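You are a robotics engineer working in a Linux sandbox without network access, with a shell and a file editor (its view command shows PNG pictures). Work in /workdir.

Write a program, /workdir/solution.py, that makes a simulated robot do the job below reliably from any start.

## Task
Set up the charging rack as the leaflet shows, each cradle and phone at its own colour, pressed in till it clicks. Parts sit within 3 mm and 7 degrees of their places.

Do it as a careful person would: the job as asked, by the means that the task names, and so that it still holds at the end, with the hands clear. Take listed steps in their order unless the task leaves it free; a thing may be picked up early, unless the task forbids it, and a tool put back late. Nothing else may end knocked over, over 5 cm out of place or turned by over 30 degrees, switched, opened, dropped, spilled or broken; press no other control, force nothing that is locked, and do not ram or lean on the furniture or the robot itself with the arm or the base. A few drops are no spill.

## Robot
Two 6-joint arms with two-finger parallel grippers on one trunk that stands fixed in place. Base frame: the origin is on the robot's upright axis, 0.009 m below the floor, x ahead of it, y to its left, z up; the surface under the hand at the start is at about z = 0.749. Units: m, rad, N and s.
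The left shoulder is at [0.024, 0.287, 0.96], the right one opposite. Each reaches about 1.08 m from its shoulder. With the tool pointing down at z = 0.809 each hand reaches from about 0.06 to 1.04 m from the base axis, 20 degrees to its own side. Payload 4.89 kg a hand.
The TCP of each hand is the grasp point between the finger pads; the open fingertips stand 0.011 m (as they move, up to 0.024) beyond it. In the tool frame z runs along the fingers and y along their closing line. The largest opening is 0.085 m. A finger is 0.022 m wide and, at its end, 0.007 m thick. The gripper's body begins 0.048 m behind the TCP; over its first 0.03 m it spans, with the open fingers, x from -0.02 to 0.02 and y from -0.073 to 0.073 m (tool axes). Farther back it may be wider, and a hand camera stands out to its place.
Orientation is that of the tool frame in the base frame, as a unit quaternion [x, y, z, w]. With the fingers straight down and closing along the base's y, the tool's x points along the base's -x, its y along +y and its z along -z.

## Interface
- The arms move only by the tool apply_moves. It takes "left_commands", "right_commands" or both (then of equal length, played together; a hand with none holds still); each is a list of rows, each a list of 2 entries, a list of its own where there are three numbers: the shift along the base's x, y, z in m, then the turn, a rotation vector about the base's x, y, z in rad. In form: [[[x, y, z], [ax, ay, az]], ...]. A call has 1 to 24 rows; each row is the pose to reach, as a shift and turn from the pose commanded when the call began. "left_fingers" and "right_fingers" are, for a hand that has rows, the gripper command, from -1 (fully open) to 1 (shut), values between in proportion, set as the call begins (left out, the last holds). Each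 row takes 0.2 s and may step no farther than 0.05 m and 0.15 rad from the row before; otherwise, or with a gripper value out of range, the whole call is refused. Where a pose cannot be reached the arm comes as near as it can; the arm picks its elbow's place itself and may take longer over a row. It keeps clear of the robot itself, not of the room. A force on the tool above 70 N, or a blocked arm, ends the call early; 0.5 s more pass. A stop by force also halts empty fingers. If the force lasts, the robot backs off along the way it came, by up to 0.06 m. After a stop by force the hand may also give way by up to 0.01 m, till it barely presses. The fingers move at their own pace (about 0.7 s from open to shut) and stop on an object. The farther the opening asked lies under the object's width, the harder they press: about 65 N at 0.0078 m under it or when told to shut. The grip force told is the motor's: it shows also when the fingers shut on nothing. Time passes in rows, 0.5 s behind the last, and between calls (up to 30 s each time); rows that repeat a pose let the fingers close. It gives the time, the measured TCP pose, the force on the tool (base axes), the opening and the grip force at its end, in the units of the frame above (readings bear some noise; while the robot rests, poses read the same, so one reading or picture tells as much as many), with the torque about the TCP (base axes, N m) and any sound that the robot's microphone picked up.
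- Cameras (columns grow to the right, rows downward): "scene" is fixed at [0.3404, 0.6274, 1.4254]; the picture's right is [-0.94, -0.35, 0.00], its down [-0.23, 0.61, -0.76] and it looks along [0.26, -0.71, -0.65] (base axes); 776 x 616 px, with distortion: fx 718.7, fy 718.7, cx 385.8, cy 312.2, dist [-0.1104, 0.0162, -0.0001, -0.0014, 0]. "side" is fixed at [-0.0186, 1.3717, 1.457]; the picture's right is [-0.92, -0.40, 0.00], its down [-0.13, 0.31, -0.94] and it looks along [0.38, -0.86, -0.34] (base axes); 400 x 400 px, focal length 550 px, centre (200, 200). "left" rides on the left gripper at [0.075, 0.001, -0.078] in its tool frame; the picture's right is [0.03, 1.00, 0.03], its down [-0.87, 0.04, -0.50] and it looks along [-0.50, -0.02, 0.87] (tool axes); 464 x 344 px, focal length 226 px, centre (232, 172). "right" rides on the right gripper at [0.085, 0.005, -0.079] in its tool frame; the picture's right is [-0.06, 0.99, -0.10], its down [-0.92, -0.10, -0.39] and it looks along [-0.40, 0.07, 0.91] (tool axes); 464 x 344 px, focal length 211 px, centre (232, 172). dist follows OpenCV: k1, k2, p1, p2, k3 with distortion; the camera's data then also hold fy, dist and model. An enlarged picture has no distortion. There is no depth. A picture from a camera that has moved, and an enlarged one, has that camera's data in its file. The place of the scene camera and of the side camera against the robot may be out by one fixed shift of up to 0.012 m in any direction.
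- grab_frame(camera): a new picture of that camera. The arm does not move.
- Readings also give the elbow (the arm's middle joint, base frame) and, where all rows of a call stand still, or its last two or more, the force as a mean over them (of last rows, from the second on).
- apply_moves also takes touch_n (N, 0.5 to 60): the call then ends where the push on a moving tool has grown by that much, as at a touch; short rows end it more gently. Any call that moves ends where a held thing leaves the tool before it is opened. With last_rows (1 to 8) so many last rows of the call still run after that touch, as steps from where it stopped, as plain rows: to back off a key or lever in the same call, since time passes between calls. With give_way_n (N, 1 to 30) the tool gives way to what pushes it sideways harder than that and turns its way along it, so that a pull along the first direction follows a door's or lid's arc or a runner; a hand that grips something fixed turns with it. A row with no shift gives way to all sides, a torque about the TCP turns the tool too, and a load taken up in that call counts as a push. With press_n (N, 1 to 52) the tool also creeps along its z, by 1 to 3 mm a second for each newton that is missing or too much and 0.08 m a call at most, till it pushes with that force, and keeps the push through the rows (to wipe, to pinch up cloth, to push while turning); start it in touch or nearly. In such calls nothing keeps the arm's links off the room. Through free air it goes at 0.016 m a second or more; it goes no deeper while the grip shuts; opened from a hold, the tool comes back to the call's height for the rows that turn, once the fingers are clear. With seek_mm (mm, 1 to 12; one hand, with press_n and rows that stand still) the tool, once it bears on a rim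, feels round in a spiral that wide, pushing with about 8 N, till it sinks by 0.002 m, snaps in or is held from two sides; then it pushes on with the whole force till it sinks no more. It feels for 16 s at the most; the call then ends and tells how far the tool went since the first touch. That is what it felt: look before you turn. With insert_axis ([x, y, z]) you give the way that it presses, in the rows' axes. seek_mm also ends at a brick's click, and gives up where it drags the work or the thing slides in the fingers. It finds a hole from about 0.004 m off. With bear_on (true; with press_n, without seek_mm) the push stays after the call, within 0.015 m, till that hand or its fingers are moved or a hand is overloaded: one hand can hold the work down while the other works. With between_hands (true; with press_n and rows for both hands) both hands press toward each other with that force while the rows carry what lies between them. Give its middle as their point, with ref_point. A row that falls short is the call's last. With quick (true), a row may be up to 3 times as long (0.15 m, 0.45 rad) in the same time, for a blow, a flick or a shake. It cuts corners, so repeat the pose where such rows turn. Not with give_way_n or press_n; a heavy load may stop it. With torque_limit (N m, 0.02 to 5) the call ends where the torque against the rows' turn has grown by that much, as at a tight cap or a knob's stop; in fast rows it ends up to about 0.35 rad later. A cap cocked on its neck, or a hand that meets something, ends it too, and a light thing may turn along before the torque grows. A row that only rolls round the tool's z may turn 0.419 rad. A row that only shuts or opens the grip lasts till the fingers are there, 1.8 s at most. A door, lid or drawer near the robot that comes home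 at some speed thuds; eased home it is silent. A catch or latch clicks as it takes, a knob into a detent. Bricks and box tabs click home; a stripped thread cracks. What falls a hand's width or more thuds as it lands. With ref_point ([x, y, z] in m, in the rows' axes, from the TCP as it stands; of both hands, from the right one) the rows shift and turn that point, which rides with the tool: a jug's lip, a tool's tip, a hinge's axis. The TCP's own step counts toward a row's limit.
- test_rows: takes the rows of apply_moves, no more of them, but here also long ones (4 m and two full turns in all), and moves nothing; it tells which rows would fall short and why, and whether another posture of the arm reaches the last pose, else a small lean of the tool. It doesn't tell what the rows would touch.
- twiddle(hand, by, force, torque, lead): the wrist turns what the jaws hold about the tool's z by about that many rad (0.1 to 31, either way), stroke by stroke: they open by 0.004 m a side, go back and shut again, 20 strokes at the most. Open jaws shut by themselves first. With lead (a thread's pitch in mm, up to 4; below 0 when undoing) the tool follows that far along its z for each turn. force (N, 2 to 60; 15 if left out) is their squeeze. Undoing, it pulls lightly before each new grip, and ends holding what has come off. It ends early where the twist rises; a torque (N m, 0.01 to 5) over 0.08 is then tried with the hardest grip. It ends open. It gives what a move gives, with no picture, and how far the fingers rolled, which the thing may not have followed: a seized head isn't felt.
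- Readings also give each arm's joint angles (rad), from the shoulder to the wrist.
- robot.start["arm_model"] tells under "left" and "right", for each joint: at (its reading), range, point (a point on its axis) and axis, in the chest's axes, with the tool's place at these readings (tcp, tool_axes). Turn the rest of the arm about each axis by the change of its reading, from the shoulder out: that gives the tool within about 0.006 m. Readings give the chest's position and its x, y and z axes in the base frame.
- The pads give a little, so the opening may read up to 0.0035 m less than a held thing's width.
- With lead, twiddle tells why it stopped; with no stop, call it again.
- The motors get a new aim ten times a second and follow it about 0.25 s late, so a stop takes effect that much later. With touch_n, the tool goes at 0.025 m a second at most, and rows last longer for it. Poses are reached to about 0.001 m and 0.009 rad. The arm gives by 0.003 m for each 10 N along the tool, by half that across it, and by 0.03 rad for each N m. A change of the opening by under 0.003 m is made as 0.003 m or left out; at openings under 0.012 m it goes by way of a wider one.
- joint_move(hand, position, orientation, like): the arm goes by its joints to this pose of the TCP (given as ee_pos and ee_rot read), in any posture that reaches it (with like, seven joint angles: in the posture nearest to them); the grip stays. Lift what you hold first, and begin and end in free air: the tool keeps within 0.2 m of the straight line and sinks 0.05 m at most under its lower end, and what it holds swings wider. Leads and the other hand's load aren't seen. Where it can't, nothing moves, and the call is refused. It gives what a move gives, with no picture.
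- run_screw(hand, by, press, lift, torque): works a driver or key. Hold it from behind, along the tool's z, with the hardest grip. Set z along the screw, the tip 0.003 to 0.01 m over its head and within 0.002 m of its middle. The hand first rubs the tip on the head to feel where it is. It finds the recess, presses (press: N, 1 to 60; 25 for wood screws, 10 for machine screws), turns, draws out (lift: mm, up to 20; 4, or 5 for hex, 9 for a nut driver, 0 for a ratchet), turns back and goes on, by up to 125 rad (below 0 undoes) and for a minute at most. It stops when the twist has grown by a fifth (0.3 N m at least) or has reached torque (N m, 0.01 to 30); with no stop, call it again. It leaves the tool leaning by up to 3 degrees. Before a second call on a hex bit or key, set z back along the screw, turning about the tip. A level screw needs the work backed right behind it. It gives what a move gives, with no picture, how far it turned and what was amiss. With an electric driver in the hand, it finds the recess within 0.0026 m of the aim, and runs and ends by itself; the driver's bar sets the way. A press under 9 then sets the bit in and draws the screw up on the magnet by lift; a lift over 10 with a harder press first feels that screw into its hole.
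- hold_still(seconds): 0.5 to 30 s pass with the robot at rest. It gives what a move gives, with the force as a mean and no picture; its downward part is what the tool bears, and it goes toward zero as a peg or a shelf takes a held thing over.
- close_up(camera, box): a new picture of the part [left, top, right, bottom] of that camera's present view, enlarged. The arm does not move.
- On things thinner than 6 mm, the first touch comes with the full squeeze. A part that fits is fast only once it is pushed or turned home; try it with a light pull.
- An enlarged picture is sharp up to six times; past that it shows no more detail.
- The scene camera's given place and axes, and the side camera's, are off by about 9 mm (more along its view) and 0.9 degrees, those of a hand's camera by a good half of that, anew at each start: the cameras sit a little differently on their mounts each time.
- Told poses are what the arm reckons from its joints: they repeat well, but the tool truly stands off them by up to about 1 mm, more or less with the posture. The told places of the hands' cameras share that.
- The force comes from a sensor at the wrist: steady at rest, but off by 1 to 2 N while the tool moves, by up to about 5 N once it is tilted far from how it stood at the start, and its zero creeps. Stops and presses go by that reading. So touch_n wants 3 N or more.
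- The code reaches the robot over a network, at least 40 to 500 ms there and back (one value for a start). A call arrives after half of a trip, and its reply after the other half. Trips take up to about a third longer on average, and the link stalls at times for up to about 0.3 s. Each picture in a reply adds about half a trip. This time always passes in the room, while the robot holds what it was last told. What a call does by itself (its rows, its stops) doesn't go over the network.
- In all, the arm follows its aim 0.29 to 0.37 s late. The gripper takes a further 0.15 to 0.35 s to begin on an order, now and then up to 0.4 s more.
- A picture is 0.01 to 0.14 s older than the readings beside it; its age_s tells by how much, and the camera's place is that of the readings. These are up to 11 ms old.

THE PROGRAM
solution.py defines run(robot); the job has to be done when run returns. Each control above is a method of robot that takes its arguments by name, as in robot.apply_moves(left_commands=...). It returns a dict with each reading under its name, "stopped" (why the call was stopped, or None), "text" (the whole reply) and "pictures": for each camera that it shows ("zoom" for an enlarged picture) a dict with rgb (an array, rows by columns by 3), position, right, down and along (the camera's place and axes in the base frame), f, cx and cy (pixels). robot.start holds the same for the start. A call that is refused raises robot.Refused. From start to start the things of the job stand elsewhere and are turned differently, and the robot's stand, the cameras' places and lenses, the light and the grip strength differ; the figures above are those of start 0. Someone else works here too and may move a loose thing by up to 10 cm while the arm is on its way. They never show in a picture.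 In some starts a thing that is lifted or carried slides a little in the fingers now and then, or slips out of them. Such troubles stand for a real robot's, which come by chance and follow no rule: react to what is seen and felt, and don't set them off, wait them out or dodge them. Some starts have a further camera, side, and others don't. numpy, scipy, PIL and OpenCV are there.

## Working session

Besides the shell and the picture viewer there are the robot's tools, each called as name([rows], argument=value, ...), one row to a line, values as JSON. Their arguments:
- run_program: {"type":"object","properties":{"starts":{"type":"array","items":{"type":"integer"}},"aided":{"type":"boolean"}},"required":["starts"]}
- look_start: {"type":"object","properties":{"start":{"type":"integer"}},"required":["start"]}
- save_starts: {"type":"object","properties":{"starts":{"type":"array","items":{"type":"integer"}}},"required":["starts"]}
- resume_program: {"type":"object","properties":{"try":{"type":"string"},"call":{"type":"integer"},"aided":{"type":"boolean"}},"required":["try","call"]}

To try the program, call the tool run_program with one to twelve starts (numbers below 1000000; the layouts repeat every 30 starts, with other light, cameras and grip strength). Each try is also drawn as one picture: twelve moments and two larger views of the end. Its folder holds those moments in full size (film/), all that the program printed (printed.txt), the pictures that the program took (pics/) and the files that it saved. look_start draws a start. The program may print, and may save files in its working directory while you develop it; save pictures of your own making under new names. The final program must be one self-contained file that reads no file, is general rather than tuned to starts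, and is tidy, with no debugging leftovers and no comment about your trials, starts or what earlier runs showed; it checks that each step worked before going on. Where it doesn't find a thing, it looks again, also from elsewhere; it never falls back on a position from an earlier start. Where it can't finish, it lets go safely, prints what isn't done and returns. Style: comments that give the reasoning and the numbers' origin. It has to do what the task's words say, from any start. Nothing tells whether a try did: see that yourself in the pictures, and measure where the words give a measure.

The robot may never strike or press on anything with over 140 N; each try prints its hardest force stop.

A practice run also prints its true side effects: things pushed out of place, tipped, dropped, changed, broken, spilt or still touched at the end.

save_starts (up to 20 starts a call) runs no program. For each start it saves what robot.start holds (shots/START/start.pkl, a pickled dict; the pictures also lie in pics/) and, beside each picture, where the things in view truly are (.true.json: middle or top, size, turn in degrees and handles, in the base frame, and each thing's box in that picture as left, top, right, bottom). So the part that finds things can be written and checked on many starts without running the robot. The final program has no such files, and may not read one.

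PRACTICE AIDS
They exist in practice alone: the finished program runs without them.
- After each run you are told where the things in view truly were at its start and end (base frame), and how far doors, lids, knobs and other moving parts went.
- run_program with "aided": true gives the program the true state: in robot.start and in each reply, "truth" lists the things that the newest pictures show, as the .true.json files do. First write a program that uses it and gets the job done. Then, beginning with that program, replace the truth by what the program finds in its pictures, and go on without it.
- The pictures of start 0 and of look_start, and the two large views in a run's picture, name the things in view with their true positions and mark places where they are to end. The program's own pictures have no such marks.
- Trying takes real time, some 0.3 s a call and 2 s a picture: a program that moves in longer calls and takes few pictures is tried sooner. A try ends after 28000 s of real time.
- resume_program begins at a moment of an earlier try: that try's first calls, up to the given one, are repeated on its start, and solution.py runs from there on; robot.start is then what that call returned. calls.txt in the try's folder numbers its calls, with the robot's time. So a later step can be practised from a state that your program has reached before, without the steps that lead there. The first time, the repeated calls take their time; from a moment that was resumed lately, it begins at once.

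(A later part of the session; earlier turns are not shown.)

```bash
cd /workdir && cat src/h_job.py
```

```text
# ----------------------------------------------------------------------------------- the job

FOUND = {'cradle': 0.4, 'divider': 0.25, 'phone': 0.18}
# Where a part meets its seat's rim, it is tried again so far off, across and along.
RETRIES = [(0, 0), (0, 0), (0, 0.0013), (0, -0.0013), (0.0011, 0), (-0.0011, 0)]


class Job:
    def __init__(self, robot):
        self.left, self.right = Arm(robot, 'left'), Arm(robot, 'right')
        self.left.partner, self.right.partner = self.right, self.left
        self.rack = None
        self.mat = None  # the rack's pose at the start, which tells where the rest of the kit lies
        self.parts = []
        self.grasp = None  # of the part in work

    @property
    def safe_height(self):
        """For the TCP: the fingertips then pass 0.04 m over a seated phone."""
        return (TABLE_GUESS if self.mat is None else self.mat[2, 3]) + 0.22

    @property
    def meeting_point(self):
        """For hand-overs: over the free mat before the rack, with the hands above the phones."""
        return transform(self.mat, (-0.15, 0, 0.19))

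    def fixtures(self):
        """Boxes for the table, the mat (0.003 m thick), the leaflet that leans behind it, and the
        clips. The two tops count as 0.002 m lower, so that fingertips may go right down to them."""
        scale = self.rack.scale
        boxes = [(make_pose((0, 0, -0.105)), (1, 1, 0.1)),
                 (make_pose((-0.075 * scale, 0, -0.012)), (0.152 * scale, 0.295 * scale, 0.01)),
                 (make_pose((0.27, 0, 0.15), turn([0, 0.6, 0])), (0.02, 0.3, 0.2))]
        for kind, (count, pitch, apart, half) in CLIPS.items():
            boxes += [(make_pose(scale * np.add(ROWS[kind], ((k - (count - 1) / 2) * pitch, end * apart, half[2]))),
                       scale * np.array(half)) for k in range(count) for end in (-1, 1)]
        return [(self.mat @ pose, np.array(half)) for pose, half in boxes]

    def others(self, part):
        return [self.rack] + [other for other in self.parts if other is not part and other.pose is not None]

    def obstacles(self, part):
        return self.fixtures + [other.box for other in self.others(part)]

    def match(self, part, views):
        return Match(part, views, self.others(part))

    def park(self, arm):
        """Out of the other arm's way: in front of its own shoulder, well above the table."""
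        rest = make_pose([0.42, 0.42 * arm.side, TABLE_GUESS + 0.3], TOOL_DOWN)
        if norm(arm.tool[:3, 3] - rest[:3, 3]) > 0.01:
            arm.travel(rest, self.safe_height)

    def aim(self, arm, target, eye, yaw):
        # Three rows of rest let the arm settle; a picture is up to 0.14 s older than its pose.
        end = arm.viewing_pose(target, eye, yaw)
        arm.travel(end, min(self.safe_height, end[2, 3]), rest=3)

    def spot_rack(self):
        """A first, rough place of the rack. Each view from 0.4 m up takes in most of the table."""
        for arm in (self.right, self.left):
            self.park(arm.partner)
            for x, y in ((0.66, 0), (0.8, -0.15), (0.8, 0.15), (0.5, 0.15), (0.5, -0.15), (0.66, 0.3 * arm.side)):
                target = np.array([x, y, TABLE_GUESS + RACK_SIZE[2]])
                self.aim(arm, target, target + (-0.12, 0, 0.4), 0)
                row = find_label_row(arm.picture(box_corners(make_pose(target), (0.25, 0.35, 0))), target)
                if row:
                    return Rack(*row)
        raise Trouble('the rack is nowhere to be seen')

    def calibrate_camera(self, arm, rough):
        """Rolling the hand shows the camera's offset across the tool, leaning it the offset along
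        the tool, and shifting it along the rack the camera's own turn."""
        self.park(arm.partner)
        sightings = []
        for eye, aside, yaw in (((-0.08, 0, 0.32), 0, 0), ((0, 0.06, 0.28), 0, -1.3), ((-0.06, 0.14, 0.27), 0, 0),
                                ((-0.06, 0.07, 0.28), 0.07, 0), ((-0.17, 0, 0.22), 0, 0), ((-0.02, 0, 0.22), 0, 0),
                                ((-0.06, -0.07, 0.28), -0.07, 0), ((-0.06, -0.14, 0.27), 0, 0), ((0, -0.06, 0.28), 0, 1.3)):
            middle, axes = rough.labels[2], rough.pose[:3, :3]
            self.aim(arm, middle + aside * axes[:, 1], middle + axes @ eye, rough.yaw + yaw)
            view = arm.picture(box_corners(make_pose(middle, axes), (0.05, 0.14, 0)))
            row = find_label_row(view, middle)
            found = Rack(*row).measure(view) if row else {}
            if len(found) >= 3:
                sightings.append((view, Rack(*row), found))
        if len(sightings) < 6:
            raise Trouble('the %s camera does not see the labels well' % arm.name)
        return calibrate(arm, sightings)

    def prepare(self):
        rough = self.spot_rack()
        self.rack = self.calibrate_camera(self.right, rough)
        self.mat = self.rack.pose.copy()
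        self.calibrate_camera(self.left, self.rack)

    def follow_rack(self, *views):
        """Bring the rack and what sits in it up to date, from the first view that shows enough."""
        seen = any(self.rack.track(view) for view in views)
        for part in self.parts:
            if part.place is not None:
                part.pose = self.rack.seat(part.kind, part.place)
        return seen

    def find_rack_again(self):
        """Look at the labels from the front, where nothing in the rack hides them."""
        for arm, aside in ((self.right, 0), (self.left, 0.06), (self.right, -0.06)):
            middle = self.rack.labels[2]
            self.park(arm.partner)
            arm.grip(FULL_OPENING)
            self.aim(arm, middle, middle + self.rack.pose[:3, :3] @ (-0.16, aside, 0.32), self.rack.yaw)
            view = arm.picture(box_corners(make_pose(middle), (0.1, 0.22, 0)))
            row = find_label_row(view, middle)
            if row and abs(row[1] / PITCH - self.rack.scale) < 0.02:
                self.rack = Rack(row[0], self.rack.scale * PITCH)
            if self.follow_rack(view):
                return

    def look_round(self, centre, height, half=(0.08, 0.16)):
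        """Seven views of a patch of the mat from a ring above it, by the arm on that side."""
        side = transform(inv(self.mat), centre)[1]
        arm = self.left if (side if abs(side) > 0.12 else centre[1]) > 0 else self.right
        self.park(arm.partner)
        arm.grip(FULL_OPENING)
        # The picture's long side goes along the rows, which run fore and aft at the mat's ends.
        yaw = np.arctan2(self.mat[1, 0], self.mat[0, 0]) + (arm.side * np.pi / 2 if abs(side) > 0.12 else 0)
        space = box_corners(make_pose(centre + height / 2 * UP, turn(yaw * UP)), (*half, height / 2))
        views = []
        for angle in np.arange(7) * 2 * np.pi / 7:
            ring = turn(yaw * UP) @ (0.09 * np.cos(angle), 0.13 * np.sin(angle), 0)
            eye = centre + ring + turn(yaw * UP) @ (-0.04, 0, 0.31 + height / 3)
            self.aim(arm, centre + 0.3 * ring + 0.6 * height * UP, eye, yaw)
            views.append(arm.picture(space))
        return views

    def take_stock(self):
        """Find the parts that stand in their rows."""
        for kind, row in ROWS.items():
            centre = self.rack.point(row)
            views = self.look_round(centre, PART_SIZE[kind][2])
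            parts = [Part(kind, colour, self.rack.scale, None) for colour in ([None] * 6 if kind == 'divider' else range(5))]
            self.parts += parts
            for part in parts:
                part.pose = self.match(part, views).search(centre, standing=True)[1]
            # Once more, now that it is known which of them hide each other.
            for part in parts:
                match = self.match(part, views)
                score, pose = match.settle(part.pose, part.pose, STANDING)
                part.pose, part.last_seen = match.way_round(pose) if score > FOUND[kind] else None, centre
                debug('  stock', part, '%.2f' % score, match.merit * 100 if part.pose is not None else '')

    def survey(self, centre):
        """Look round a spot: check the loose parts there, and search for the lost ones."""
        centre = np.append(centre[:2], self.mat[2, 3])
        views = self.look_round(centre, 0.08, (0.12, 0.18))
        for part in self.parts:
            if part.pose is not None and not part.latched and norm(part.pose[:2, 3] - centre[:2]) < 0.14:
                score, pose = self.match(part, views).refine(part.pose, TUMBLED / 2)
                distance, angle = distance_and_angle(pose, part.pose)
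                debug('  review', part, part.place, '%.2f %.1f %.1f' % (score, distance * 1000, np.degrees(angle)))
                if score < FOUND[part.kind] / 2:
                    part.lose()
                elif distance > 0.003 or angle > np.radians(5):
                    part.pose, part.place = pose, None
        for part in self.parts:
            if part.pose is None:
                match = self.match(part, views)
                _, part.pose = max((match.search(centre, standing) for standing in (True, False)), key=lambda found: found[0])
                match = self.match(part, views)
                score, pose = match.settle(part.pose, part.pose, TUMBLED)
                part.pose = levelled(match.way_round(pose)) if score > FOUND[part.kind] else None
                debug('  search', part, '%.2f' % score, pose[:3, 3] * 1000, part.pose is not None and part.pose[2, :3] * 100)

    def find_lost_parts(self):
        """Look for each where it was last, and then all over the mat."""
        for part in self.parts:
            if part.pose is None and part.troubles < MOST_TROUBLES:
                for centre in [part.last_seen, *transform(self.mat, [*ROWS.values(), (0.05, 0, 0)])]:
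                    self.survey(centre)
                    if part.pose is not None:
                        break
                else:
                    part.troubles = MOST_TROUBLES

    def free_seat(self, part):
        """The index of the seat that a part can go to now, or None."""
        taken = {(other.kind, other.place) for other in self.parts}
        if part.kind == 'phone' and ('cradle', part.colour) not in taken:
            return None
        loose = [other.box for other in self.others(part)[1:] if other.place is None]
        for index in range(6) if part.colour is None else [part.colour]:
            seat = self.rack.seat(part.kind, index)
            way_in = np.array([seat, shifted(seat, HOVER * UP)])
            if (part.kind, index) not in taken and clearance(way_in, [(np.eye(4), part.half)], loose).min() > 0.002:
                return index
        return None

    def goals(self, part):
        """Cradles and dividers fit either way round."""
        seat = self.rack.seat(part.kind, self.free_seat(part))
        return [seat] if part.kind == 'phone' else [seat, seat @ make_pose(0, turn(np.pi * UP))]

    def arms_for(self, part):
        """The arm on the side of the part's row comes first."""
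        return (self.left, self.right) if part.kind == 'divider' else (self.right, self.left)

    def first_stop(self, grasp):
        """Where the tool takes a part: over its seat or, without a goal, to the other hand."""
        return self.showing_poses(grasp)[0] if grasp.goal is None else shifted(grasp.goal @ grasp.hold, HOVER * UP)

    def choose(self, kind):
        """The grasp for the next part of a kind, or None. What lies on the rack goes first, then
        what can go straight to its seat, and last what needs a hand-over. The rack is filled from
        the right, which keeps the view of each seat free, unless that takes a much poorer grasp."""
        waiting = [part for part in self.parts if part.kind == kind and part.place is None and part.pose is not None
                   and part.troubles < MOST_TROUBLES and self.free_seat(part) is not None]
        on_rack = [part for part in waiting if box_gap(part.pose[None], part.half, *self.rack.box)[0] < 0.01]
        for parts, straight in itertools.product((on_rack, waiting), (True, False)):
            grasps = [grasp for part in parts if part.pose[2, 2] > 0.9 or not straight for grasp in
                      grasps_for(part, self.goals(part) if straight else [], self.arms_for(part), self.obstacles(part))]
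            first = min(map(self.free_seat, parts), default=None)
            for grasp in sorted(grasps, key=lambda grasp: grasp.cost + 1.2 * (self.free_seat(grasp.part) != first)):
                if carry_route(grasp, self.first_stop(grasp), self.obstacles(grasp.part)):
                    return grasp
        return None

    def look_again(self):
        """Make sure, from just above it, that the part is still where it was."""
        part = self.grasp.part
        match = self.match(part, [self.grasp.arm.picture(box_corners(part.pose, part.half + 0.012))])
        score, pose = match.settle(part.pose, part.pose, TUMBLED / 6)
        rival = match.refine(part.pose, STANDING * (2, 5, 1, 1, 1, 1))[0]
        debug('  again %.2f %.2f' % (score, rival), (inv(part.pose) @ pose)[:3, 3] * 1000)
        if score < max(FOUND[part.kind] / 2, rival - 0.15):
            raise Trouble('it has been moved')
        part.pose = pose

    def pick(self):
        grasp = self.grasp
        arm, part, opening = grasp.arm, grasp.part, grasp.opening(grasp.play)
        tool = part.pose @ grasp.hold
        out = way_out(tool)
        clear = ((box_corners(*part.box) - transform(tool, (0, 0, tip_reach(opening)))) @ out).max()
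        above = shifted(tool, (clear + 0.015) * out)
        self.park(arm.partner)
        arm.grip(opening)
        arm.travel(above, self.safe_height, rest=2)
        self.look_again()
        tool = part.pose @ grasp.hold
        arm.move(shifted(tool, (clear + 0.01) * out))
        arm.feel(tool, 5, step=0.005)
        # Fingertips that go right down to the mat may touch it a little early.
        if norm(arm.tool[:3, 3] - tool[:3, 3]) < 0.002:
            arm.grip(0)
        if not grasp.holding:
            arm.grip(opening)
            arm.back_off(above[:3, 3] - arm.tool[:3, 3])
            raise Trouble('the fingers did not get round it')

    def carry(self, end):
        grasp = self.grasp
        grasp.part.pose = grasp.arm.tool @ inv(grasp.hold)
        route = carry_route(grasp, end, self.obstacles(grasp.part))
        if not route:
            raise Trouble('there is no free way for it')
        grasp.arm.move(*route, pace=0.8)

    def measure_hold(self, views):
        """Correct the hold from views of the held part."""
        grasp = self.grasp
        if not grasp.holding:
            raise Trouble('it slipped out of the fingers')
        grasp.part.pose = guess = grasp.arm.tool @ inv(grasp.hold)
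        match = self.match(grasp.part, views)
        score, pose = match.refine(guess, grasp.spread)
        debug('  held %.2f' % score, (inv(guess) @ pose)[:3, 3] * 1000, np.degrees(turn_between(np.eye(4), inv(guess) @ pose)))
        if score < FOUND[grasp.part.kind] / 2:
            raise Trouble('it is not seen in the fingers')
        grasp.part.pose = match.way_round(pose)
        debug('  merit', match.merit * 100, 'FLIPPED' if distance_and_angle(pose, grasp.part.pose)[1] > 1 else '')
        grasp.hold = inv(grasp.part.pose) @ grasp.arm.tool

    def watch(self):
        """A view of the held part by the free hand. A part slides along the pads, so the best eye
        looks along their closing line, with the part's corners and some labels in sight."""
        grasp = self.grasp
        watcher, tool = grasp.arm.partner, grasp.arm.tool
        corners = box_corners(tool @ inv(grasp.hold), grasp.part.half)
        labels = self.rack.labels + 0.001 * UP
        target = (2 * corners.mean(0) + labels[2]) / 3
        boxes = self.obstacles(grasp.part) + grasp.arm.standing_boxes
        choices = []
        for bearing, height in itertools.product(np.radians([75, 55, 35]), np.radians([35, 45, 55])):
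            way = turn((self.rack.yaw - watcher.side * bearing) * UP) @ (-np.cos(height), 0, np.sin(height))
            pose = watcher.viewing_pose(target, target + 0.28 * way, self.rack.yaw)
            eye = (pose @ watcher.mount)[:3, 3]
            corners_seen, labels_seen = ((first_hit(eye, marks, boxes) > 1).mean() for marks in (corners, labels))
            room = clearance(pose[None], watcher.boxes(watcher.opening), boxes)[0]
            choices.append((2 * corners_seen + 2 * min(labels_seen, 0.6) + abs(unit(eye - target) @ tool[:3, 1])
                            - 20 * shortfall(room, 0.03), pose))
        watcher.travel(max(choices, key=lambda choice: choice[0])[1], self.safe_height, rest=3)
        nearest = np.argsort(norm(labels - corners.mean(0), axis=1))[:3]
        return watcher.picture(np.vstack([box_corners(tool @ inv(grasp.hold), grasp.part.half + 0.015),
                                          box_corners(make_pose(labels[nearest].mean(0), self.rack.pose[:3, :3]), (0.015, 0.07, 0))]))

    def showing_poses(self, grasp):
        """Tool poses that hold the part out to the other hand, 60 degrees from the vertical, and
        turn it so that each side comes into view."""
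        axes = turn([-grasp.arm.side * np.pi / 3, 0, 0]) @ TOOL_DOWN
        roll = grasp.arm.posture(make_pose(self.meeting_point, axes))[2]
        turned = axes @ turn((roll + np.array([[-1.7], [-0.57], [0.57], [1.7]])) * UP)
        return make_pose(self.meeting_point - turned @ inv(grasp.hold)[:3, 3], turned)

    def inspect(self):
        grasp, centre = self.grasp, self.meeting_point
        arm, watcher, poses = grasp.arm, grasp.arm.partner, self.showing_poses(grasp)
        self.aim(watcher, centre, centre + (0, 0.26 * watcher.side, 0.14), 0)
        shots = []
        for pose in poses:
            arm.move(pose, rest=3)
            shots.append((arm.tool, watcher.picture(box_corners(arm.tool @ inv(grasp.hold), grasp.part.half + 0.02))))
        for tool, view in shots:
            view.carry(arm.tool @ inv(tool))
        self.measure_hold([view for _, view in shots])

    def hand_over(self, taken):
        given = self.grasp
        pose = meeting_pose(self.meeting_point, given, taken)
        given.arm.move(pose @ given.hold, pace=0.8)
        taker, tool = taken.arm, given.arm.tool @ inv(given.hold) @ taken.hold
        taker.grip(taken.opening(TAKING_PLAY))
        taker.move(shifted(tool, -0.12 * tool[:3, 2]), shifted(tool, -0.05 * tool[:3, 2]))
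        if not taker.feel(tool, 7, step=0.005):
            taker.grip(0)
        if taken.holding:
            self.grasp = taken
        leaving = given if self.grasp is taken else taken
        leaving.arm.grip(leaving.opening(RELEASE_PLAY))
        leaving.arm.back_off(-0.12 * leaving.arm.tool[:3, 2])
        if leaving is taken:
            raise Trouble('the other hand did not get hold of it')

    def regrasp(self):
        """Pass the part from hand to hand till one of them holds it as its seat requires."""
        part, finals = self.grasp.part, []
        for part.pose in self.goals(part):
            finals += grasps_for(part, [part.pose], self.arms_for(part), self.obstacles(part))
        finals = sorted((grasp for grasp in finals if grasp.axis == 0), key=lambda grasp: grasp.cost)
        for _ in range(5):
            self.inspect()
            self.hand_over(next_grasp(self.grasp, finals))
            if self.grasp.goal is not None:
                self.park(self.grasp.arm.partner)
                return
        raise Trouble('it cannot be turned the right way up')

    def insert(self):
        grasp = self.grasp
        arm, part, index = grasp.arm, grasp.part, self.free_seat(grasp.part)
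        depth = part.scale * (POCKET_DEPTH if part.kind == 'phone' else BAY_DEPTH)
        way_round = inv(self.rack.seat(part.kind, index)) @ grasp.goal
        self.carry(self.first_stop(grasp))
        for retry in RETRIES:
            side_view = self.watch()
            own_view = arm.picture(np.vstack([box_corners(arm.tool @ inv(grasp.hold), part.half + 0.01),
                                              box_corners(*self.rack.box)]))
            tracked = self.follow_rack(own_view, side_view)
            self.measure_hold([side_view, own_view])
            seated = self.rack.seat(part.kind, index) @ make_pose((*retry, 0)) @ way_round @ grasp.hold
            if distance_and_angle(seated, arm.tool)[1] > 0.35:
                raise Trouble('it is held the wrong way')
            arm.sounds.clear()
            arm.move(shifted(seated, (depth + 0.008) * UP))
            arm.move(shifted(seated, (depth + 0.003) * UP))
            arm.feel(shifted(seated, -0.003 * UP), 7, step=0.002)
            proud = arm.tool[2, 3] - seated[2, 3]
            debug('  proud %.1f' % (proud * 1000), arm.sounds, '' if tracked else 'UNTRACKED')
            if proud < depth - 0.003 or arm.clicked:
                break
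            arm.move(shifted(arm.tool, 0.02 * UP))
        else:
            raise Trouble('it does not go into its seat')
        arm.press(PUSH_IN_GRIP[part.kind], proud + 0.001)
        arm.grip(grasp.opening(RELEASE_PLAY))
        part.pose, part.place = self.rack.seat(part.kind, index), index
        arm.back_off((GRIP_DEPTH[part.kind] + 0.012) * UP)
        if part.kind != 'divider' and not arm.clicked:
            self.press_home(arm, part)
        part.latched = arm.clicked

    def press_home(self, arm, part):
        """Press on the middle of a part's top with the fingertips till it clicks."""
        opening = 0.012 if part.kind == 'cradle' else 0  # a tip on each side of a cradle's pocket
        arm.grip(opening)
        closing = unit(arm.tool[:3, 1] * (1, 1, 0))
        for tilt in np.radians([0, 15, -15, 30, -30, 45, -45]):
            fingers = turn(tilt * closing) @ -UP
            tips = part.pose[:3, 3] + (part.half[2] + 0.011 * abs(np.sin(tilt))) * UP
            tool = make_pose(tips - tip_reach(opening) * fingers,
                             np.column_stack([np.cross(closing, fingers), closing, fingers]))
            if arm.reaches(shifted(tool, 0.012 * UP), 0.015):
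                break
        else:
            raise Trouble('it is out of reach for pressing')
        arm.move(shifted(tool, 0.012 * UP))
        arm.feel(shifted(tool, -0.003 * UP), 5, step=0.002)
        debug('  touch %.1f' % ((arm.tool[2, 3] - tool[2, 3]) * 1000), 'tilt', np.degrees(tilt))
        arm.press(56, 0.007)
        arm.back_off(0.02 * UP)

    def set_down(self):
        """Stand or lay the held part on the freest spot of the mat before the rack."""
        grasp = self.grasp
        arm, part = grasp.arm, grasp.part
        poses = np.array([self.mat @ make_pose((x, y, np.abs(axes[2]) @ part.half), axes) for axes in QUARTER_TURNS
                          for x in (-0.12, -0.15) for y in np.linspace(-0.12, 0.12, 25)])
        tools, obstacles = poses @ grasp.hold, self.obstacles(part)
        room = clearance(tools, grasp.load + grasp.hand(RELEASE_PLAY), obstacles[2:])
        cost = strain(arm, tools, obstacles) + norm(turn_between(arm.tool, tools), axis=1) - 60 * room
        tool = tools[cost.argmin()]
        self.park(arm.partner)
        self.carry(shifted(tool, HOVER * UP))
        arm.feel(shifted(tool, -0.005 * UP), 4, step=0.002)

    def let_go(self):
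        """After a trouble: free the hands, and forget where the part in work is."""
        grasp = self.grasp
        arm, part = grasp.arm, grasp.part
        if arm.opening < grasp.width + 0.0025:
            if grasp.holding:
                try:
                    self.set_down()
                except Trouble:
                    if grasp.holding:  # lower it on the spot, then
                        arm.feel(shifted(arm.tool, (self.mat[2, 3] - arm.tool[2, 3]) * UP), 5)
            part.pose = arm.tool @ inv(grasp.hold)
            if grasp.holding:
                arm.grip(grasp.opening(RELEASE_PLAY))
                arm.back_off(0.04 * way_out(arm.tool))
        if part.place is None:
            part.lose()
        self.park(arm.partner)
        self.park(arm)

    def fit_next_part(self):
        """One part more, in the leaflet's order; tells whether there was one to try."""
        self.find_lost_parts()
        self.grasp = next(filter(None, map(self.choose, ROWS)), None)
        if self.grasp is None:
            return False
        debug(self.grasp.arm.robot.last['t'], self.grasp.part, self.grasp.arm.name, 'cost %.1f axis %d' % (self.grasp.cost, self.grasp.axis), self.grasp.hold[:3, 2], 'HANDOVER' * (self.grasp.goal is None))
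        try:
            self.pick()
            if self.grasp.goal is None:
                self.carry(self.first_stop(self.grasp))
                self.regrasp()
            self.insert()
        except Trouble as trouble:
            debug('  TROUBLE', trouble)
            print('Trying again with the %s: %s' % (self.grasp.part, trouble))
            self.grasp.part.troubles += 1
            self.let_go()
            self.find_rack_again()
        return True

    def work(self):
        self.prepare()
        self.take_stock()
        for _ in range(3):
            while self.fit_next_part():
                pass
            self.survey(self.rack.pose[:3, 3])
            if not self.fit_next_part():
                return

    def undone(self):
        return [str(part) for part in self.parts if part.place is None or part.kind != 'divider' and not part.latched]


MOST_TROUBLES = 5


def levelled(pose):
    """A pose that is within 2 degrees of lying square on a level top, made exactly so."""
    up = pose[:3, np.abs(pose[2, :3]).argmax()]
    tilt = np.cross(np.sign(up[2]) * up, UP)
    return make_pose(pose[:3, 3], turn(tilt) @ pose[:3, :3]) if norm(tilt) < 0.035 else pose


def run(robot):
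    job = Job(robot)
    try:
        job.work()
    except Trouble as trouble:
        print('The job is not finished: %s' % trouble)
    for part in job.undone():
        print('Not done: the %s' % part)
    for arm in (job.left, job.right):
        with contextlib.suppress(Trouble):
            job.park(arm)
```

```bash
cd /workdir && cat src/c_view.py src/d_rack.py src/e_part.py
```

```text
# ---------------------------------------------------------------------------------- pictures

def ramp(value, zero_at, one_at):
    return np.clip((value - zero_at) / (one_at - zero_at), 0, 1)


def chroma(rgb):
    """A colour as a complex number: its angle is the hue, its size how far it is from grey."""
    return rgb @ np.exp(2j * np.pi * np.arange(3) / 3).astype(np.complex64)


def read(image, pixels, outside):
    return cv2.remap(image, pixels.astype(np.float32), None, cv2.INTER_LINEAR,
                     borderMode=cv2.BORDER_CONSTANT, borderValue=(outside,) * 4)


class View:
    """A picture from a hand's camera, with where it was taken from and where the hands stood."""

    def __init__(self, arm, picture, told=None):
        self.arm = arm
        self.hands = arm.standing_boxes + arm.partner.standing_boxes
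        self.rgb = picture['rgb'].astype(np.float32)
        self.focal = picture['f']
        self.centre = np.array([picture['cx'], picture['cy']]) - 0.5  # pixel centres at integers
        self.told = told_pose(picture) if told is None else told

    @property
    def pose(self):
        return self.told @ self.arm.mount_error

    def carry(self, change):
        """Take the view along with a held thing that it shows."""
        self.told, self.hands = change @ self.told, [(change @ pose, half) for pose, half in self.hands]

    def project(self, points):
        local = transform(inv(self.pose), points)
        return self.centre + self.focal * local[..., :2] / np.maximum(local[..., 2:], 0.005)

    def sample(self, image, points, outside=0.0):
        """An image of this view's size, read where a two-dimensional array of points appears."""
        return read(image, self.project(points), outside)

    def hand_mask(self):
        height, width = self.rgb.shape[:2]
        pixels = np.dstack(np.meshgrid(np.arange(1.5, width, 4), np.arange(1.5, height, 4)))
        rays = np.dstack([(pixels - self.centre) / self.focal, np.ones(pixels.shape[:2])])
        grown = [(pose, half + 0.001) for pose, half in self.hands]
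        hit = np.isfinite(first_hit(self.pose[:3, 3], transform(self.pose, rays), grown))
        return cv2.resize(np.float32(hit), (width, height)) > 0.3

    def balanced(self):
        """The colours scaled so that the rack's white reads 1. The exposure changes with every
        picture and is read off the teal mat, whose green is half as bright as that white."""
        rgb = cv2.GaussianBlur(self.rgb, (0, 0), 0.8) / self.arm.white
        teal = (rgb[..., 1:].min(2) > 1.35 * rgb[..., 0]) & (rgb[..., 1] > 0.15)
        return rgb * (0.48 / np.percentile(rgb[teal, 1], 70) if teal.mean() > 0.02 else 1)

    def likeness(self, colour):
        """How much each pixel looks like a label's colour, or like the dividers' dark grey for
        None: 0 to 1, or NaN where a hand is in the way."""
        rgb = self.balanced
        tint, value = chroma(rgb), rgb.max(2)
        if colour is None:
            like = ramp(np.abs(tint), 0.17, 0.04) * ramp(value, 0.75, 0.35)
        else:
            # The nearest hue wins. Besides the labels there is the mat's teal, at 187 degrees.
            off = np.abs(np.angle(tint[..., None] / np.append(self.arm.hues, np.exp(3.26j))))
            lead = np.delete(off, colour, 2).min(2) - off[..., colour]
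            like = ramp(lead, -0.15, 0.15) * ramp(np.abs(tint) / (value + 0.1), 0.1, 0.25)
        return np.where(self.hand_mask, np.nan, like).astype(np.float32)


# ---------------------------------------------------------------------------------- the rack

def find_label_row(view, near):
    """The pose of the labels' row and their pitch, or None: five tinted patches on white, of the
    labels' size and evenly spaced. Those in the leaflet's drawings are far smaller."""
    step, height = 0.001, near[2]
    grid = level_grid(make_pose(near), 0.3, 0.35, step)
    plan = cv2.GaussianBlur(view.sample(view.rgb, grid), (0, 0), 1)
    # Closing along a line that is longer than a label paints it over with the white beside it.
    lines = [cv2.line(np.zeros((37, 37), np.uint8), tuple(18 + end), tuple(18 - end), 1)
             for end in np.int32(18 * turn(np.arange(6)[:, None] * np.pi / 6 * UP)[:, :2, 0])]
    white = np.max([cv2.morphologyEx(plan, cv2.MORPH_CLOSE, line) for line in lines], 0)
    tint = np.ptp(plan / (white + 5), axis=2) * (white.min(2) > 0.7 * white.max(2))
    for threshold in (0.2, 0.13, 0.28):  # pink, the palest label, has a tint of about 0.35
        tinted = cv2.morphologyEx(np.uint8(tint > threshold), cv2.MORPH_OPEN, np.ones((5, 5)))
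        _, _, stats, centres = cv2.connectedComponentsWithStats(tinted)
        area = stats[:, cv2.CC_STAT_AREA] * step ** 2 / LABEL_SIZE.prod()
        spots = grid[0, 0, :2] + step * centres[(area > 0.4) & (area < 1.7), ::-1]
        for first, last in itertools.combinations(spots, 2):
            pitch = norm(last - first) / 4
            if not 0.8 < pitch / PITCH < 1.15:
                continue
            if norm(np.linspace(first, last, 5)[:, None] - spots, axis=2).min(1).max() < 0.003:
                along = np.append(unit(last - first), 0)
                rows = [make_pose([*(first + last) / 2, height], np.column_stack([np.cross(y, UP), y, UP]))
                        for y in (along, -along)]
                # The rack's white body lies behind its labels, the dark mat in front of them.
                behind = [view.sample(view.rgb, level_grid(row @ make_pose([0.03, 0, 0]), 0.01, 0.1, 0.005))
                          for row in rows]
                return rows[np.argmax([b.mean() for b in behind])], pitch
    return None


def measure_label(view, pose, scale):
    """A label's middle, its colour and the white round it, from a guess within about 3 mm; None
    if it is not there whole. The middle is the centroid of its tint, which shadows hardly move."""
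    size, step = LABEL_SIZE * scale, 0.00025
    patch = level_grid(np.eye(4), *(size / 2 + 0.002), step)  # the white rim is 0.0027 wide
    beyond = (np.abs(patch[..., :2]) - size / 2).max(2)
    for _ in range(4):
        image = view.sample(view.rgb, transform(pose, patch))
        colour, white = np.median(image[beyond < -0.003], 0), np.median(image[beyond > 0.001], 0)
        tint = colour - white * (colour @ white) / (white @ white + 1)
        if norm(tint) < 0.08 * norm(colour) + 1:
            return None
        cover = np.clip(2 * (image @ tint) / (tint @ tint) - 0.5, 0, 1)
        if not cover.any():
            return None
        shift = (patch * cover[..., None]).sum((0, 1)) / cover.sum()
        pose = pose @ make_pose(shift)
    if norm(shift) > 0.0002 or cover[beyond < -0.001].mean() < 0.93 or cover[beyond > 0.001].mean() > 0.1:
        return None
    return pose[:3, 3], colour, white


class Rack:
    """The rack's pose and scale, and the seats in it."""

    def __init__(self, row, pitch):
        self.scale = pitch / PITCH
        self.pose = row @ make_pose(-self.scale * np.array([LABEL_X, 0, RACK_SIZE[2]]))

    @property
    def yaw(self):
        return np.arctan2(self.pose[1, 0], self.pose[0, 0])

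    @property
    def box(self):
        half = self.scale * RACK_SIZE / 2
        return shifted(self.pose, half[2] * UP), half

    @property
    def labels(self):
        """The labels' middles, from right to left."""
        return self.point([[LABEL_X, (bay - 2) * PITCH, RACK_SIZE[2]] for bay in range(5)])

    def point(self, unscaled):
        return transform(self.pose, self.scale * np.asarray(unscaled))

    def seat(self, kind, index):
        """A seated part's pose, counting from the right. The leaflet has all screens face right."""
        foot = RACK_SIZE[2] - BAY_DEPTH
        if kind == 'phone':
            foot += PART_SIZE['cradle'][2] - POCKET_DEPTH
        y = (index - (2.5 if kind == 'divider' else 2)) * PITCH
        return make_pose(self.point([0, y, foot + PART_SIZE[kind][2] / 2]),
                         turn((self.yaw - np.pi / 2) * UP))

    def measure(self, view):
        """What measure_label gives, by bay, for each label that a view shows whole."""
        found = {bay: measure_label(view, make_pose(middle, self.pose[:3, :3]), self.scale)
                 for bay, middle in enumerate(self.labels)}
        return {bay: label for bay, label in found.items() if label}

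    def track(self, view):
        """Follow a small shift of the rack; tells whether enough labels were seen for that."""
        found = self.measure(view)
        if len(found) < 2:
            return False
        seen, known = np.array([label[0] for label in found.values()]), self.labels[list(found)]
        arms = known - known.mean(0)
        # The added 0.001 m^2 keeps the old yaw in part where only neighbouring labels show.
        spin = turn(UP * np.cross(arms, seen - seen.mean(0))[:, 2].sum() / ((arms ** 2).sum() + 0.001))
        change = make_pose(seen.mean(0) - spin @ known.mean(0), spin)
        if norm(transform(change, known) - seen, axis=1).max() > 0.001:
            return False
        self.pose = change @ self.pose
        return True


def calibrate(arm, sightings):
    """Fit the camera's true seat on the hand, and the rack, to the labels' pixels in many views,
    and note how that camera shows their colours."""
    guess = sightings[0][1]
    pixels = [(view, list(found), view.project([label[0] for label in found.values()]))
              for view, _, found in sightings]

    def apply(values):
        arm.mount_error = make_pose(values[:3], turn(values[3:6]))
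        return Rack(make_pose(values[6:9], turn(values[9] * UP)), values[10])

    def misses(values):
        labels = apply(values).labels
        # The task's text gives the mount's spread; a label's middle is good to about 0.15 px.
        prior = 0.15 * values[:6] / np.repeat([0.006, 0.01], 3)
        return np.concatenate([(view.project(labels[bays]) - seen).ravel()
                               for view, bays, seen in pixels] + [prior])

    start = np.r_[np.zeros(6), guess.labels[2], guess.yaw, guess.scale * PITCH]
    fit = least_squares(misses, start, x_scale=0.001, loss='soft_l1', f_scale=0.3)
    if np.median(np.abs(fit.fun)) > 0.5:
        raise Trouble('the %s camera could not be calibrated' % arm.name)
    seen = [[found[bay] for _, _, found in sightings if bay in found] for bay in range(5)]
    arm.white = np.median([white for bay in seen for _, _, white in bay], 0)
    arm.hues = chroma(np.array([np.median([colour / white for _, colour, white in bay], 0) for bay in seen]))
    return apply(fit.x)


# --------------------------------------------------------------------------------- the parts

class Part:
    """A cradle, divider or phone. Its colour is the index of the bay whose label it matches."""

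    def __init__(self, kind, colour, scale, pose):
        self.kind, self.colour, self.scale, self.pose = kind, colour, scale, pose
        self.half = scale * np.array(PART_SIZE[kind]) / 2
        self.bevel = BEVEL[kind]
        self.last_seen = None  # where to look for it while its pose is None
        self.place = None      # its seat's index, once it sits there
        self.latched = False
        self.troubles = 0

    def __str__(self):
        return self.kind if self.colour is None else '%s for bay %d from the right' % (self.kind, self.colour + 1)

    @property
    def box(self):
        return self.pose, self.half

    def lose(self):
        self.last_seen, self.pose, self.place = self.pose[:3, 3], None, None

    def resembles(self, other):
        """A phone's screen is as dark as a divider."""
        return isinstance(other, Part) and (other.colour == self.colour or (self.kind, other.kind) == ('divider', 'phone'))

    @property
    def flips(self):
        """The turns that leave its box as it is."""
        return make_pose(0, QUARTER_TURNS[norm(np.abs(QUARTER_TURNS) @ self.half - self.half, axis=1) < 1e-6])

    @property
    def marks(self):
        """What tells those turns apart on a cradle or a phone: points in its plain colour, a darker
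        point for each, the normal of their face, and by what factor they differ at least."""
        x, _, z = np.array(PART_SIZE[self.kind]) / 2
        if self.kind == 'cradle':  # the rim and the pocket
            pairs = [((0.0085 * side, y, z), (0.001 * side, y, z))
                     for side in (-1, 1) for y in np.linspace(-0.027, 0.027, 6)]
            return *self.scale * np.swapaxes(pairs, 0, 1), UP, 1.3
        # The back against the camera on it, and against what is beside it.
        pairs = [((-x, y, 0.038), (-x, y, 0.051)) for y in np.linspace(-0.006, 0.009, 6)]
        pairs += [((-x, 0.022 * side, height), (-x, 0.05 * side, height))
                  for side in (-1, 1) for height in (-0.045, -0.02, 0.02, 0.045)]
        return *self.scale * np.swapaxes(pairs, 0, 1), np.array([-1, 0, 0]), 4.5

    def edges(self):
        """The edges of the prism that is left inside the bevel, in pieces of up to 0.008 m: each
        piece's middle, its run, and the normals of the two faces that meet there."""
        x, y, z = self.half - self.bevel
        if self.kind == 'cradle':
            profile = [(y, z), (-y, z), (-y, -z), (y, -z)]
        elif self.kind == 'divider':
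            cut = self.scale * DIVIDER_CUT
            profile = [(y, z - cut), (y - cut, z), (cut - y, z), (-y, z - cut), (-y, -z), (y, -z)]
        else:
            radius = self.scale * PHONE_CORNER - self.bevel
            angles = np.radians(np.add.outer([0, 90, 180, 270], [1, 30, 60, 89]).ravel())
            outward = np.column_stack([np.cos(angles), np.sin(angles)])
            profile = np.sign(outward) * (y - radius, z - radius) + radius * outward
        corners, across = np.insert(profile, 0, 0, axis=1), np.array([1.0, 0, 0])
        ahead = np.roll(corners, -1, axis=0)
        normals = unit(np.cross(ahead - corners, across))
        edges = []
        for corner, next_corner, normal, last_normal in zip(corners, ahead, normals, np.roll(normals, 1, axis=0)):
            edges += [(corner + x * face, next_corner - corner, face, normal) for face in (across, -across)]
            edges.append((corner - x * across, 2 * x * across, last_normal, normal))
        pieces = [(start + (k + 0.5) * run / count, run / count, first, second)
                  for start, run, first, second in edges
                  for count in [int(norm(run) / 0.008) + 1] for k in range(count)]
        return np.array(pieces).swapaxes(0, 1)

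    def outline(self, poses, eye):
        """The outline as an eye sees it at each of many poses, in the part's frame: each piece's
        middle, the way outward, and its length across the line of sight (0 if it isn't on the
        outline, which it is where one of its faces looks at the eye and one away)."""
        middles, runs, first, second = self.edges
        rays = unit(middles - (eye - poses[:, None, :3, 3]) @ poses[:, :3, :3])
        on_outline = (rays * first).sum(2) * (rays * second).sum(2) < 0
        used = on_outline.any(0)
        outward = np.cross(runs[used], rays[:, used])
        length = norm(outward, axis=2) + 1e-12
        outward *= (np.sign((outward * (first + second)[used]).sum(2)) / length)[..., None]
        return middles[used] + (self.bevel - LOOKS_SMALLER) * outward, outward, length * on_outline[:, used]
```

```bash
cd /workdir && cat src/f_find.py src/g_plan.py
```

```text
# How far a pose may be out, in the part's own frame: shifts, then turns.
STANDING = np.array([0.002, 0.003, 0.0001, 0.001, 0.001, 0.06])
TUMBLED = np.array([0.003, 0.003, 0.003, 0.08, 0.08, 0.08])


class Match:
    """Fits a part's outline to some views."""

    def __init__(self, part, views, others):
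        """Of the other things, those are blanked out that could be mistaken for the part or, if
        its pose is roughly known, stand in front of it."""
        self.part, self.views, self.images = part, views, []
        for view in views:
            like = view.likeness(part.colour)
            for other in others:
                if part.resembles(other) or part.pose is not None and (
                        first_hit(view.pose[:3, 3], transform(part.pose, part.edges[0]), [other.box]) < 1).any():
                    pixels = view.project(box_corners(other.box[0], other.box[1] + 0.0005))
                    cv2.fillConvexPoly(like, cv2.convexHull(np.int32(pixels + 0.5)), np.nan)
            self.images.append(np.dstack([view.balanced, like]).astype(np.float32))

    def likeness(self, points):
        """For each view, how much the points look like the part."""
        return np.array([view.sample(image[..., 3], points, np.nan) for view, image in zip(self.views, self.images)])

    def score(self, poses, reach=0.002):
        """For each pose, how clearly the pictures change from part to something else along its
        outline, looking so far to either side: about 0 for nothing and 1 at best."""
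        total = weight = 0
        for view, image in zip(self.views, self.images):
            points, outward, length = self.part.outline(poses, view.pose[:3, 3])
            inner, outer = (view.sample(image, transform(poses, points + way * outward), np.nan)
                            for way in (-reach, reach))
            change = inner - outer
            contrast = np.tanh(norm(change[..., :3], axis=2) / CONTRAST)
            total += np.nansum(length * (change[..., 3] + inner[..., 3] * contrast) / 2, 1)
            weight += (length * np.where(np.isnan(change).sum(2) == 1, 0.25, 1)).sum(1)  # blanked out
        return total / weight

    def climb(self, poses, spread):
        """The best pose near any of many guesses: all climb a little, and ever fewer further."""
        scores = self.score(poses)
        for keep in (200, 100, 50, 25, 12, 6):
            poses = poses[np.argsort(-scores)[:keep]]
            steps = RANDOM.normal(size=(800 // keep, 6)) * spread * np.linspace(0, 1, 800 // keep)[:, None] ** 0.5
            tries = poses[:, None] @ nudge(steps)
            scores = self.score(tries.reshape(-1, 4, 4)).reshape(len(poses), -1)
            poses, scores = tries[np.arange(len(poses)), scores.argmax(1)], scores.max(1)
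        return poses[scores.argmax()]

    def edge_offsets(self, view, image, pose, reach):
        """For each piece of the outline: how it moves outward with the pose, how far out the
        picture shows it, and how much that counts. Hues mix at an edge, so they are read 3 px off."""
        points, outward, length = (value[0] for value in self.part.outline(pose[None], view.pose[:3, 3]))
        pixel = norm(pose[:3, 3] - view.pose[:3, 3]) / min(view.focal, 600)
        offsets = np.linspace(-reach, reach, 41)
        inner, before, behind, outer = (
            view.sample(image, transform(pose, points[:, None] + (offsets + k * pixel)[:, None] * outward[:, None]), np.nan)
            for k in (-3, -1, 1, 3))
        clear = np.nan_to_num(np.clip(inner[..., 3] - KEEP * outer[..., 3], 0, 1))
        contrast = np.nan_to_num(norm((before - behind)[..., :3], axis=2))
        pieces, best = np.arange(len(points)), (clear * contrast).argmax(1)
        counts = length * (clear * np.tanh(contrast / 0.1))[pieces, best] * (0 < best) * (best < 40)
        return np.hstack([outward, np.cross(points, outward)]), offsets[best], counts

    def settle(self, pose, guess, spread):
        """Fit a pose that is within about 2 mm to the edges, by robust least squares. It is drawn
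        to the guess as the spread says. Each view as a whole may be 0.0004 m out, and each 0.04 m
        of edge another 0.00025 m."""
        count = len(self.views)
        prior = np.diag(1 / np.append(spread, [VIEW_OFF] * 3 * count))
        for reach in (0.003, 0.002, 0.0015):
            moves, offsets, counts = zip(*(self.edge_offsets(view, image, pose, reach)
                                           for view, image in zip(self.views, self.images)))
            slopes = np.hstack([np.vstack(moves), block_diag(*(move[:, :3] for move in moves))])
            offsets, counts = np.concatenate(offsets), np.concatenate(counts) / 0.04
            back = inv(pose) @ guess
            drawn = prior @ np.r_[back[:3, 3], turn_between(np.eye(4), back), np.zeros(3 * count)]
            step = np.zeros(len(prior))
            for tolerance in np.geomspace(reach, 0.0005, 6):
                weights = np.sqrt(counts / (1 + ((offsets - slopes @ step) / tolerance) ** 2)) / 0.00025
                step = np.linalg.lstsq(np.vstack([weights[:, None] * slopes, prior]),
                                       np.append(weights * offsets, drawn), rcond=None)[0]
            pose = pose @ nudge(step[:6])
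        return self.score(pose[None], 0.0015)[0], pose

    def refine(self, guess, spread):
        """The best score and pose near a guess."""
        rough = self.climb(guess @ nudge(RANDOM.normal(size=(500, 6)) * spread), spread / 4)
        return self.settle(rough, guess, spread)

    def way_round(self, pose):
        """Of the poses with the same box, the one that the pictures bear out. It takes clear signs
        to call another side its top."""
        flips = self.part.flips
        poses, merit = pose @ flips, 0.15 * flips[:, 2, 2] + 0.002 * flips[:, 0, 0]
        if self.part.kind == 'divider':  # its cut corners are worth 0.02 to 0.1 of score
            merit += 50 * self.score(poses, 0.001)
        else:
            plain, dark, normal, factor = self.part.marks
            for view, image in zip(self.views, self.images):
                facing = unit((view.pose[:3, 3] - poses[:, None, :3, 3]) @ poses[:, :3, :3] - plain) @ normal
                shine = image[..., 3] * image[..., :3].max(2) + 0.05
                ratio = np.divide(*(view.sample(shine, transform(poses, points), np.nan) for points in (plain, dark)))
                # A mark that ought to show and doesn't counts against its pose.
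                merit += np.nansum(ramp(facing, 0.1, 0.6) * (ramp(ratio, 1, factor) - 0.35), 1) / len(plain)
        self.merit = merit
        return poses[merit.argmax()]

    def search(self, centre, standing):
        """The best score and pose anywhere within 0.2 m of a spot on the mat. Guesses pin a point
        of the part's edges to a spot that looks like the part from all sides."""
        marks, height = self.part.edges[0], self.part.half[2]
        if standing:
            pins = marks[marks[:, 2] > marks[:, 2].max() - 0.0005] * (0, 1, 1)
            low = high = height + pins[0, 2]
            axes = turn(RANDOM.uniform(0, np.pi, (8000, 1)) * UP)
        else:
            pins, low, high = marks, 0, 0.08
            axes = Rotation.random(30000, RANDOM).as_matrix()
        spots = centre + RANDOM.uniform((-0.2, -0.2, low), (0.2, 0.2, high), (400, 400, 3))
        votes = np.nansum(self.likeness(spots) - 0.5, 0)
        spots = spots[votes >= votes.max() - 0.3 * abs(votes.max())]
        poses = make_pose(RANDOM.choice(spots, len(axes)) - (axes @ RANDOM.choice(pins, len(axes))[..., None])[..., 0], axes)
        poses = poses[poses[:, 2, 3] - np.abs(poses[:, 2, :3]) @ self.part.half > centre[2] - 0.012]
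        votes = np.nan_to_num(self.likeness(transform(poses, marks[::len(marks) // 14])), nan=0.5).mean((0, 2))
        spread = STANDING if standing else TUMBLED
        rough = self.climb(poses[np.argsort(-votes)[:1500]], spread)
        return self.settle(rough, rough, spread)


CONTRAST, KEEP, VIEW_OFF = 0.2, 0.7, 0.0004
# ---------------------------------------------------------------------------------- planning

# How deep the fingers should go: as far as the pads (0.038 m long) and the filled rack allow.
GRIP_DEPTH = {'cradle': 0.012, 'divider': 0.026, 'phone': 0.030}
PUSH_IN_GRIP = {'cradle': 8, 'divider': 8, 'phone': 26}
# Parts are placed to about 0.0007 m and the tool to 0.0005 m.
LEAST_GAP = 0.0015
RELEASE_PLAY = 0.004
TAKING_PLAY = 0.008
HOVER = 0.032  # over the seated pose; it leaves 0.02 m under a phone


class Grasp:
    """How an arm holds a part: the hold is the tool's pose in the part's frame."""

    def __init__(self, part, arm, hold, play=TAKING_PLAY, goal=None, cost=0):
        self.part, self.arm, self.hold, self.play, self.goal, self.cost = part, arm, hold, play, goal, cost
        self.axis = np.abs(hold[:3, 1]).argmax()
        self.width = 2 * part.half[self.axis]

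    def opening(self, play):
        return min(self.width + 2 * play, FULL_OPENING)

    def hand(self, play):
        return self.arm.boxes(self.opening(play), self.width)

    @property
    def load(self):
        return self.hand(0) + [(inv(self.hold), self.part.half)]

    @property
    def holding(self):
        """The opening reads within 0.001 m of a held part's width; the thinnest is 0.004 m."""
        return abs(self.arm.opening - self.width) < 0.0025

    @property
    def spread(self):
        """How far the held part may be off: it can slide along the pads and turn about their
        closing line. Edges, unlike the wide faces, can also rock on the pads."""
        closing = np.arange(3) == self.axis
        return np.append(np.where(closing, 0.0003, 0.004), np.where(closing, 0.04, 0.03 if self.axis else 0.004))


def holds_across(part, axis):
    """Tool poses in the part's frame that come from above and close along one of its axes, each
    with a cost that grows as it leaves the best hold: square, in the middle and at full depth."""
    closing, holds, costs = np.eye(3)[axis], [], []
    for down in np.vstack([np.eye(3), -np.eye(3)]):
        if down @ closing or part.pose[2, :3] @ down > -0.35:
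            continue
        along = np.cross(closing, down)
        height, length = np.abs(down) @ part.half, np.abs(along) @ part.half
        if height > 0.008:
            depths = GRIP_DEPTH[part.kind] * np.array([1, 0.7, 0.45])
        else:  # it lies flat: past its underside if there is room, else just short of it
            depths = 2 * height + np.array([0.006, 0.002, -0.0008, -0.0018])
        for flip, tilt, offset, corner_depth in itertools.product(
                (1, -1), np.radians([0, 15, -15, 30, -30, 45, -45]), (0, 0.2, -0.2, 0.4, -0.4, 0.6, -0.6), depths):
            fingers = np.cos(tilt) * down + np.sin(tilt) * along
            depth = corner_depth - 0.011 * abs(np.sin(tilt))  # a tilted pad's corner goes deeper
            if depth > 0.0015:
                tips = (depth - height) * down + (offset * length + depth / 2 * np.tan(tilt)) * along
                axes = np.column_stack([np.cross(flip * closing, fingers), flip * closing, fingers])
                holds.append(make_pose(tips - tip_reach(2 * part.half[axis]) * fingers, axes))
                costs.append(4 * tilt ** 2 + 2.5 * abs(offset) + 3 * (1 - corner_depth / depths[0]))
    return np.array(holds), np.array(costs)


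def shortfall(value, enough):
    return np.clip(1 - value / enough, 0, None)


def way_out(tool):
    """The way that open fingers leave a part by: along their pads, and as steeply up as may be."""
    return unit(UP - tool[..., 2, 1:2] * tool[..., :3, 1])


def strain(arm, tools, obstacles):
    """A cost that is infinite unless the arm gets to these poses from 0.04 m above."""
    raised = shifted(tools, 0.04 * UP)
    _, slack, roll, _ = arm.posture(raised)
    possible = (arm.reaches(tools) & arm.reaches(raised, 0.003) & (tools[:, 2, 2] < -0.6)
                & (arm.wrist_room(tools, obstacles) > 0.005))
    return np.where(possible, 1.5 * shortfall(slack, 0.04) + 0.1 * np.abs(roll), np.inf)


def grasps_for(part, goals, arms, obstacles):
    """The cheapest grasps, one for each arm, closing line and opening, that are clear and within
    reach where the part is and, if there are goals, at one of them. The first arm is preferred."""
    grasps = []
    for axis in range(3):
        if 2 * part.half[axis] > FULL_OPENING - 0.004 or abs(part.pose[2, axis]) > 0.72:
            continue
        holds, hold_costs = holds_across(part, axis)
        for rank, arm in enumerate(arms):
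            hand = Grasp(part, arm, holds[0]).hand
            # Wide faces square a part up between the pads; its ends do that less well.
            base = hold_costs + strain(arm, part.pose @ holds, obstacles) + rank + 1.5 * (axis == 1)
            costs = np.array([base + strain(arm, goal @ holds, obstacles) for goal in goals] or [base])
            for goal, cost in zip(goals, costs):
                tools = goal @ holds[np.isfinite(cost)]
                # From the robot's side the hand's camera sees the labels best.
                cost[np.isfinite(cost)] += np.where(clearance(tools, hand(RELEASE_PLAY), obstacles) > LEAST_GAP,
                                                    0.5 * tools[:, 0, 0], np.inf)
            usable = np.flatnonzero(np.isfinite(costs.min(0)))
            tools = part.pose @ holds[usable]
            for play in (0.005, 0.003):
                gap = np.min([clearance(shifted(tools, out * way_out(tools)), hand(play), obstacles)
                              for out in (0, 0.03)], 0)
                if (gap > LEAST_GAP).any():
                    cost = costs.min(0)[usable] + 3 * shortfall(gap, 0.006) + 2 * shortfall(play, 0.005)
                    best = np.where(gap > LEAST_GAP, cost, np.inf).argmin()
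                    goal = goals[costs[:, usable[best]].argmin()] if goals else None
                    grasps.append(Grasp(part, arm, holds[usable[best]], play, goal, cost[best]))
    return grasps


def carry_route(grasp, end, obstacles):
    """Waypoints that lift a part and bring the tool to a pose, as low as leaves 0.02 m of room
    (the part may slide down in the fingers). Where the arm is too short to go over things, the
    part leaves its row, or enters the rack, sideways. Failing all, the roomiest route, or None."""
    arm, load, start = grasp.arm, grasp.load, grasp.part.pose @ grasp.hold
    sideways = [0.08 * turn(angle * UP)[:, 0] for angle in np.arange(8) * np.pi / 4]
    lifted = shifted(start, 0.035 * UP)
    from_front = -0.09 * np.sign(end[0, 0]) * unit(end[:3, 0] * (1, 1, 0))
    heights = end[2, 3] + 0.015 * np.arange(-15, 15)
    best_room, best_route = 0.006, None
    for exit_way, entry_way in itertools.product([None] + sideways, (None, from_front)):
        leave = [] if exit_way is None else [lifted, shifted(lifted, exit_way)]
        enter = [end] if entry_way is None else [shifted(end, entry_way), end]
        for height in heights[heights >= min(lifted[2, 3], end[2, 3])]:
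            level = [shifted(p, (height - p[2, 3]) * UP) for p in (([start] + leave)[-1], enter[0])]
            route = leave + level + enter
            route = [p for p, before in zip(route, [start] + route) if norm(p - before) > 1e-6]
            if not arm.reaches(np.array(route), 0.003).all():
                break
            legs = [arm.between(a, b, np.linspace(0, 1, 30)) for a, b in (leave or level, level, (enter * 2)[:2])]
            exit_room, room, entry_room = (clearance(leg, load, obstacles).min() for leg in legs)
            # A straight slide past neighbours needs only a quarter of the room, and so does the wrist.
            room = min(room, 4 * exit_room, 4 * entry_room, 4 * arm.wrist_room(legs[1], obstacles).min())
            if room > 0.02:
                return route
            if room > best_room:
                best_room, best_route = room, route
    return best_route


def square_grasps(part, arm):
    """All grasps in free air that go 0.02 m over the middle of one of the part's sides."""
    grasps = []
    for axes in QUARTER_TURNS:
        _, half_width, height = part.half @ np.abs(axes)
        if half_width + TAKING_PLAY < FULL_OPENING / 2:
            grasps.append(Grasp(part, arm, make_pose((0.02 - height - tip_reach(2 * half_width)) * axes[:, 2], axes)))
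    return grasps


def can_pass(given, taken):
    """Whether two hands fit on a part at once, coming from 60 to 125 degrees apart."""
    giving_hand = [(given.hold @ pose, half) for pose, half in given.hand(RELEASE_PLAY)]
    return (-0.58 < given.hold[:3, 2] @ taken.hold[:3, 2] < 0.51
            and clearance(taken.hold[None], taken.hand(TAKING_PLAY), giving_hand)[0] > 0.004)


def next_grasp(grasp, finals):
    """The other hand's grasp that begins the shortest chain of hand-overs to a final grasp."""
    spare = square_grasps(grasp.part, grasp.arm) + square_grasps(grasp.part, grasp.arm.partner)
    front = finals
    while front:
        for taken in front:
            if taken.arm is not grasp.arm and can_pass(grasp, taken):
                return taken
        front = [given for taken in front for given in spare if given.arm is not taken.arm and can_pass(given, taken)]
        front = list(dict.fromkeys(front))
        spare = [given for given in spare if given not in front]
    raise Trouble('the hands cannot pass it on')


def meeting_pose(centre, given, taken):
    """The part's pose for a hand-over, at which each hand leans in from its own side."""
    def frame(down, across):
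        return np.column_stack([down, across, np.cross(down, across)])

    first, second = given.hold[:3, 2], taken.hold[:3, 2]
    for swing in (0, -0.3, 0.3, -0.6):  # takes a wrist away from its stop
        pose = make_pose(centre, turn([0, swing, 0]) @ frame(-UP, (0, -given.arm.side, 0))
                         @ frame(unit(first + second), unit(first - second)).T)
        if given.arm.reaches(pose @ given.hold) and taken.arm.reaches(pose @ taken.hold):
            return pose
    raise Trouble('the hands cannot meet')
```

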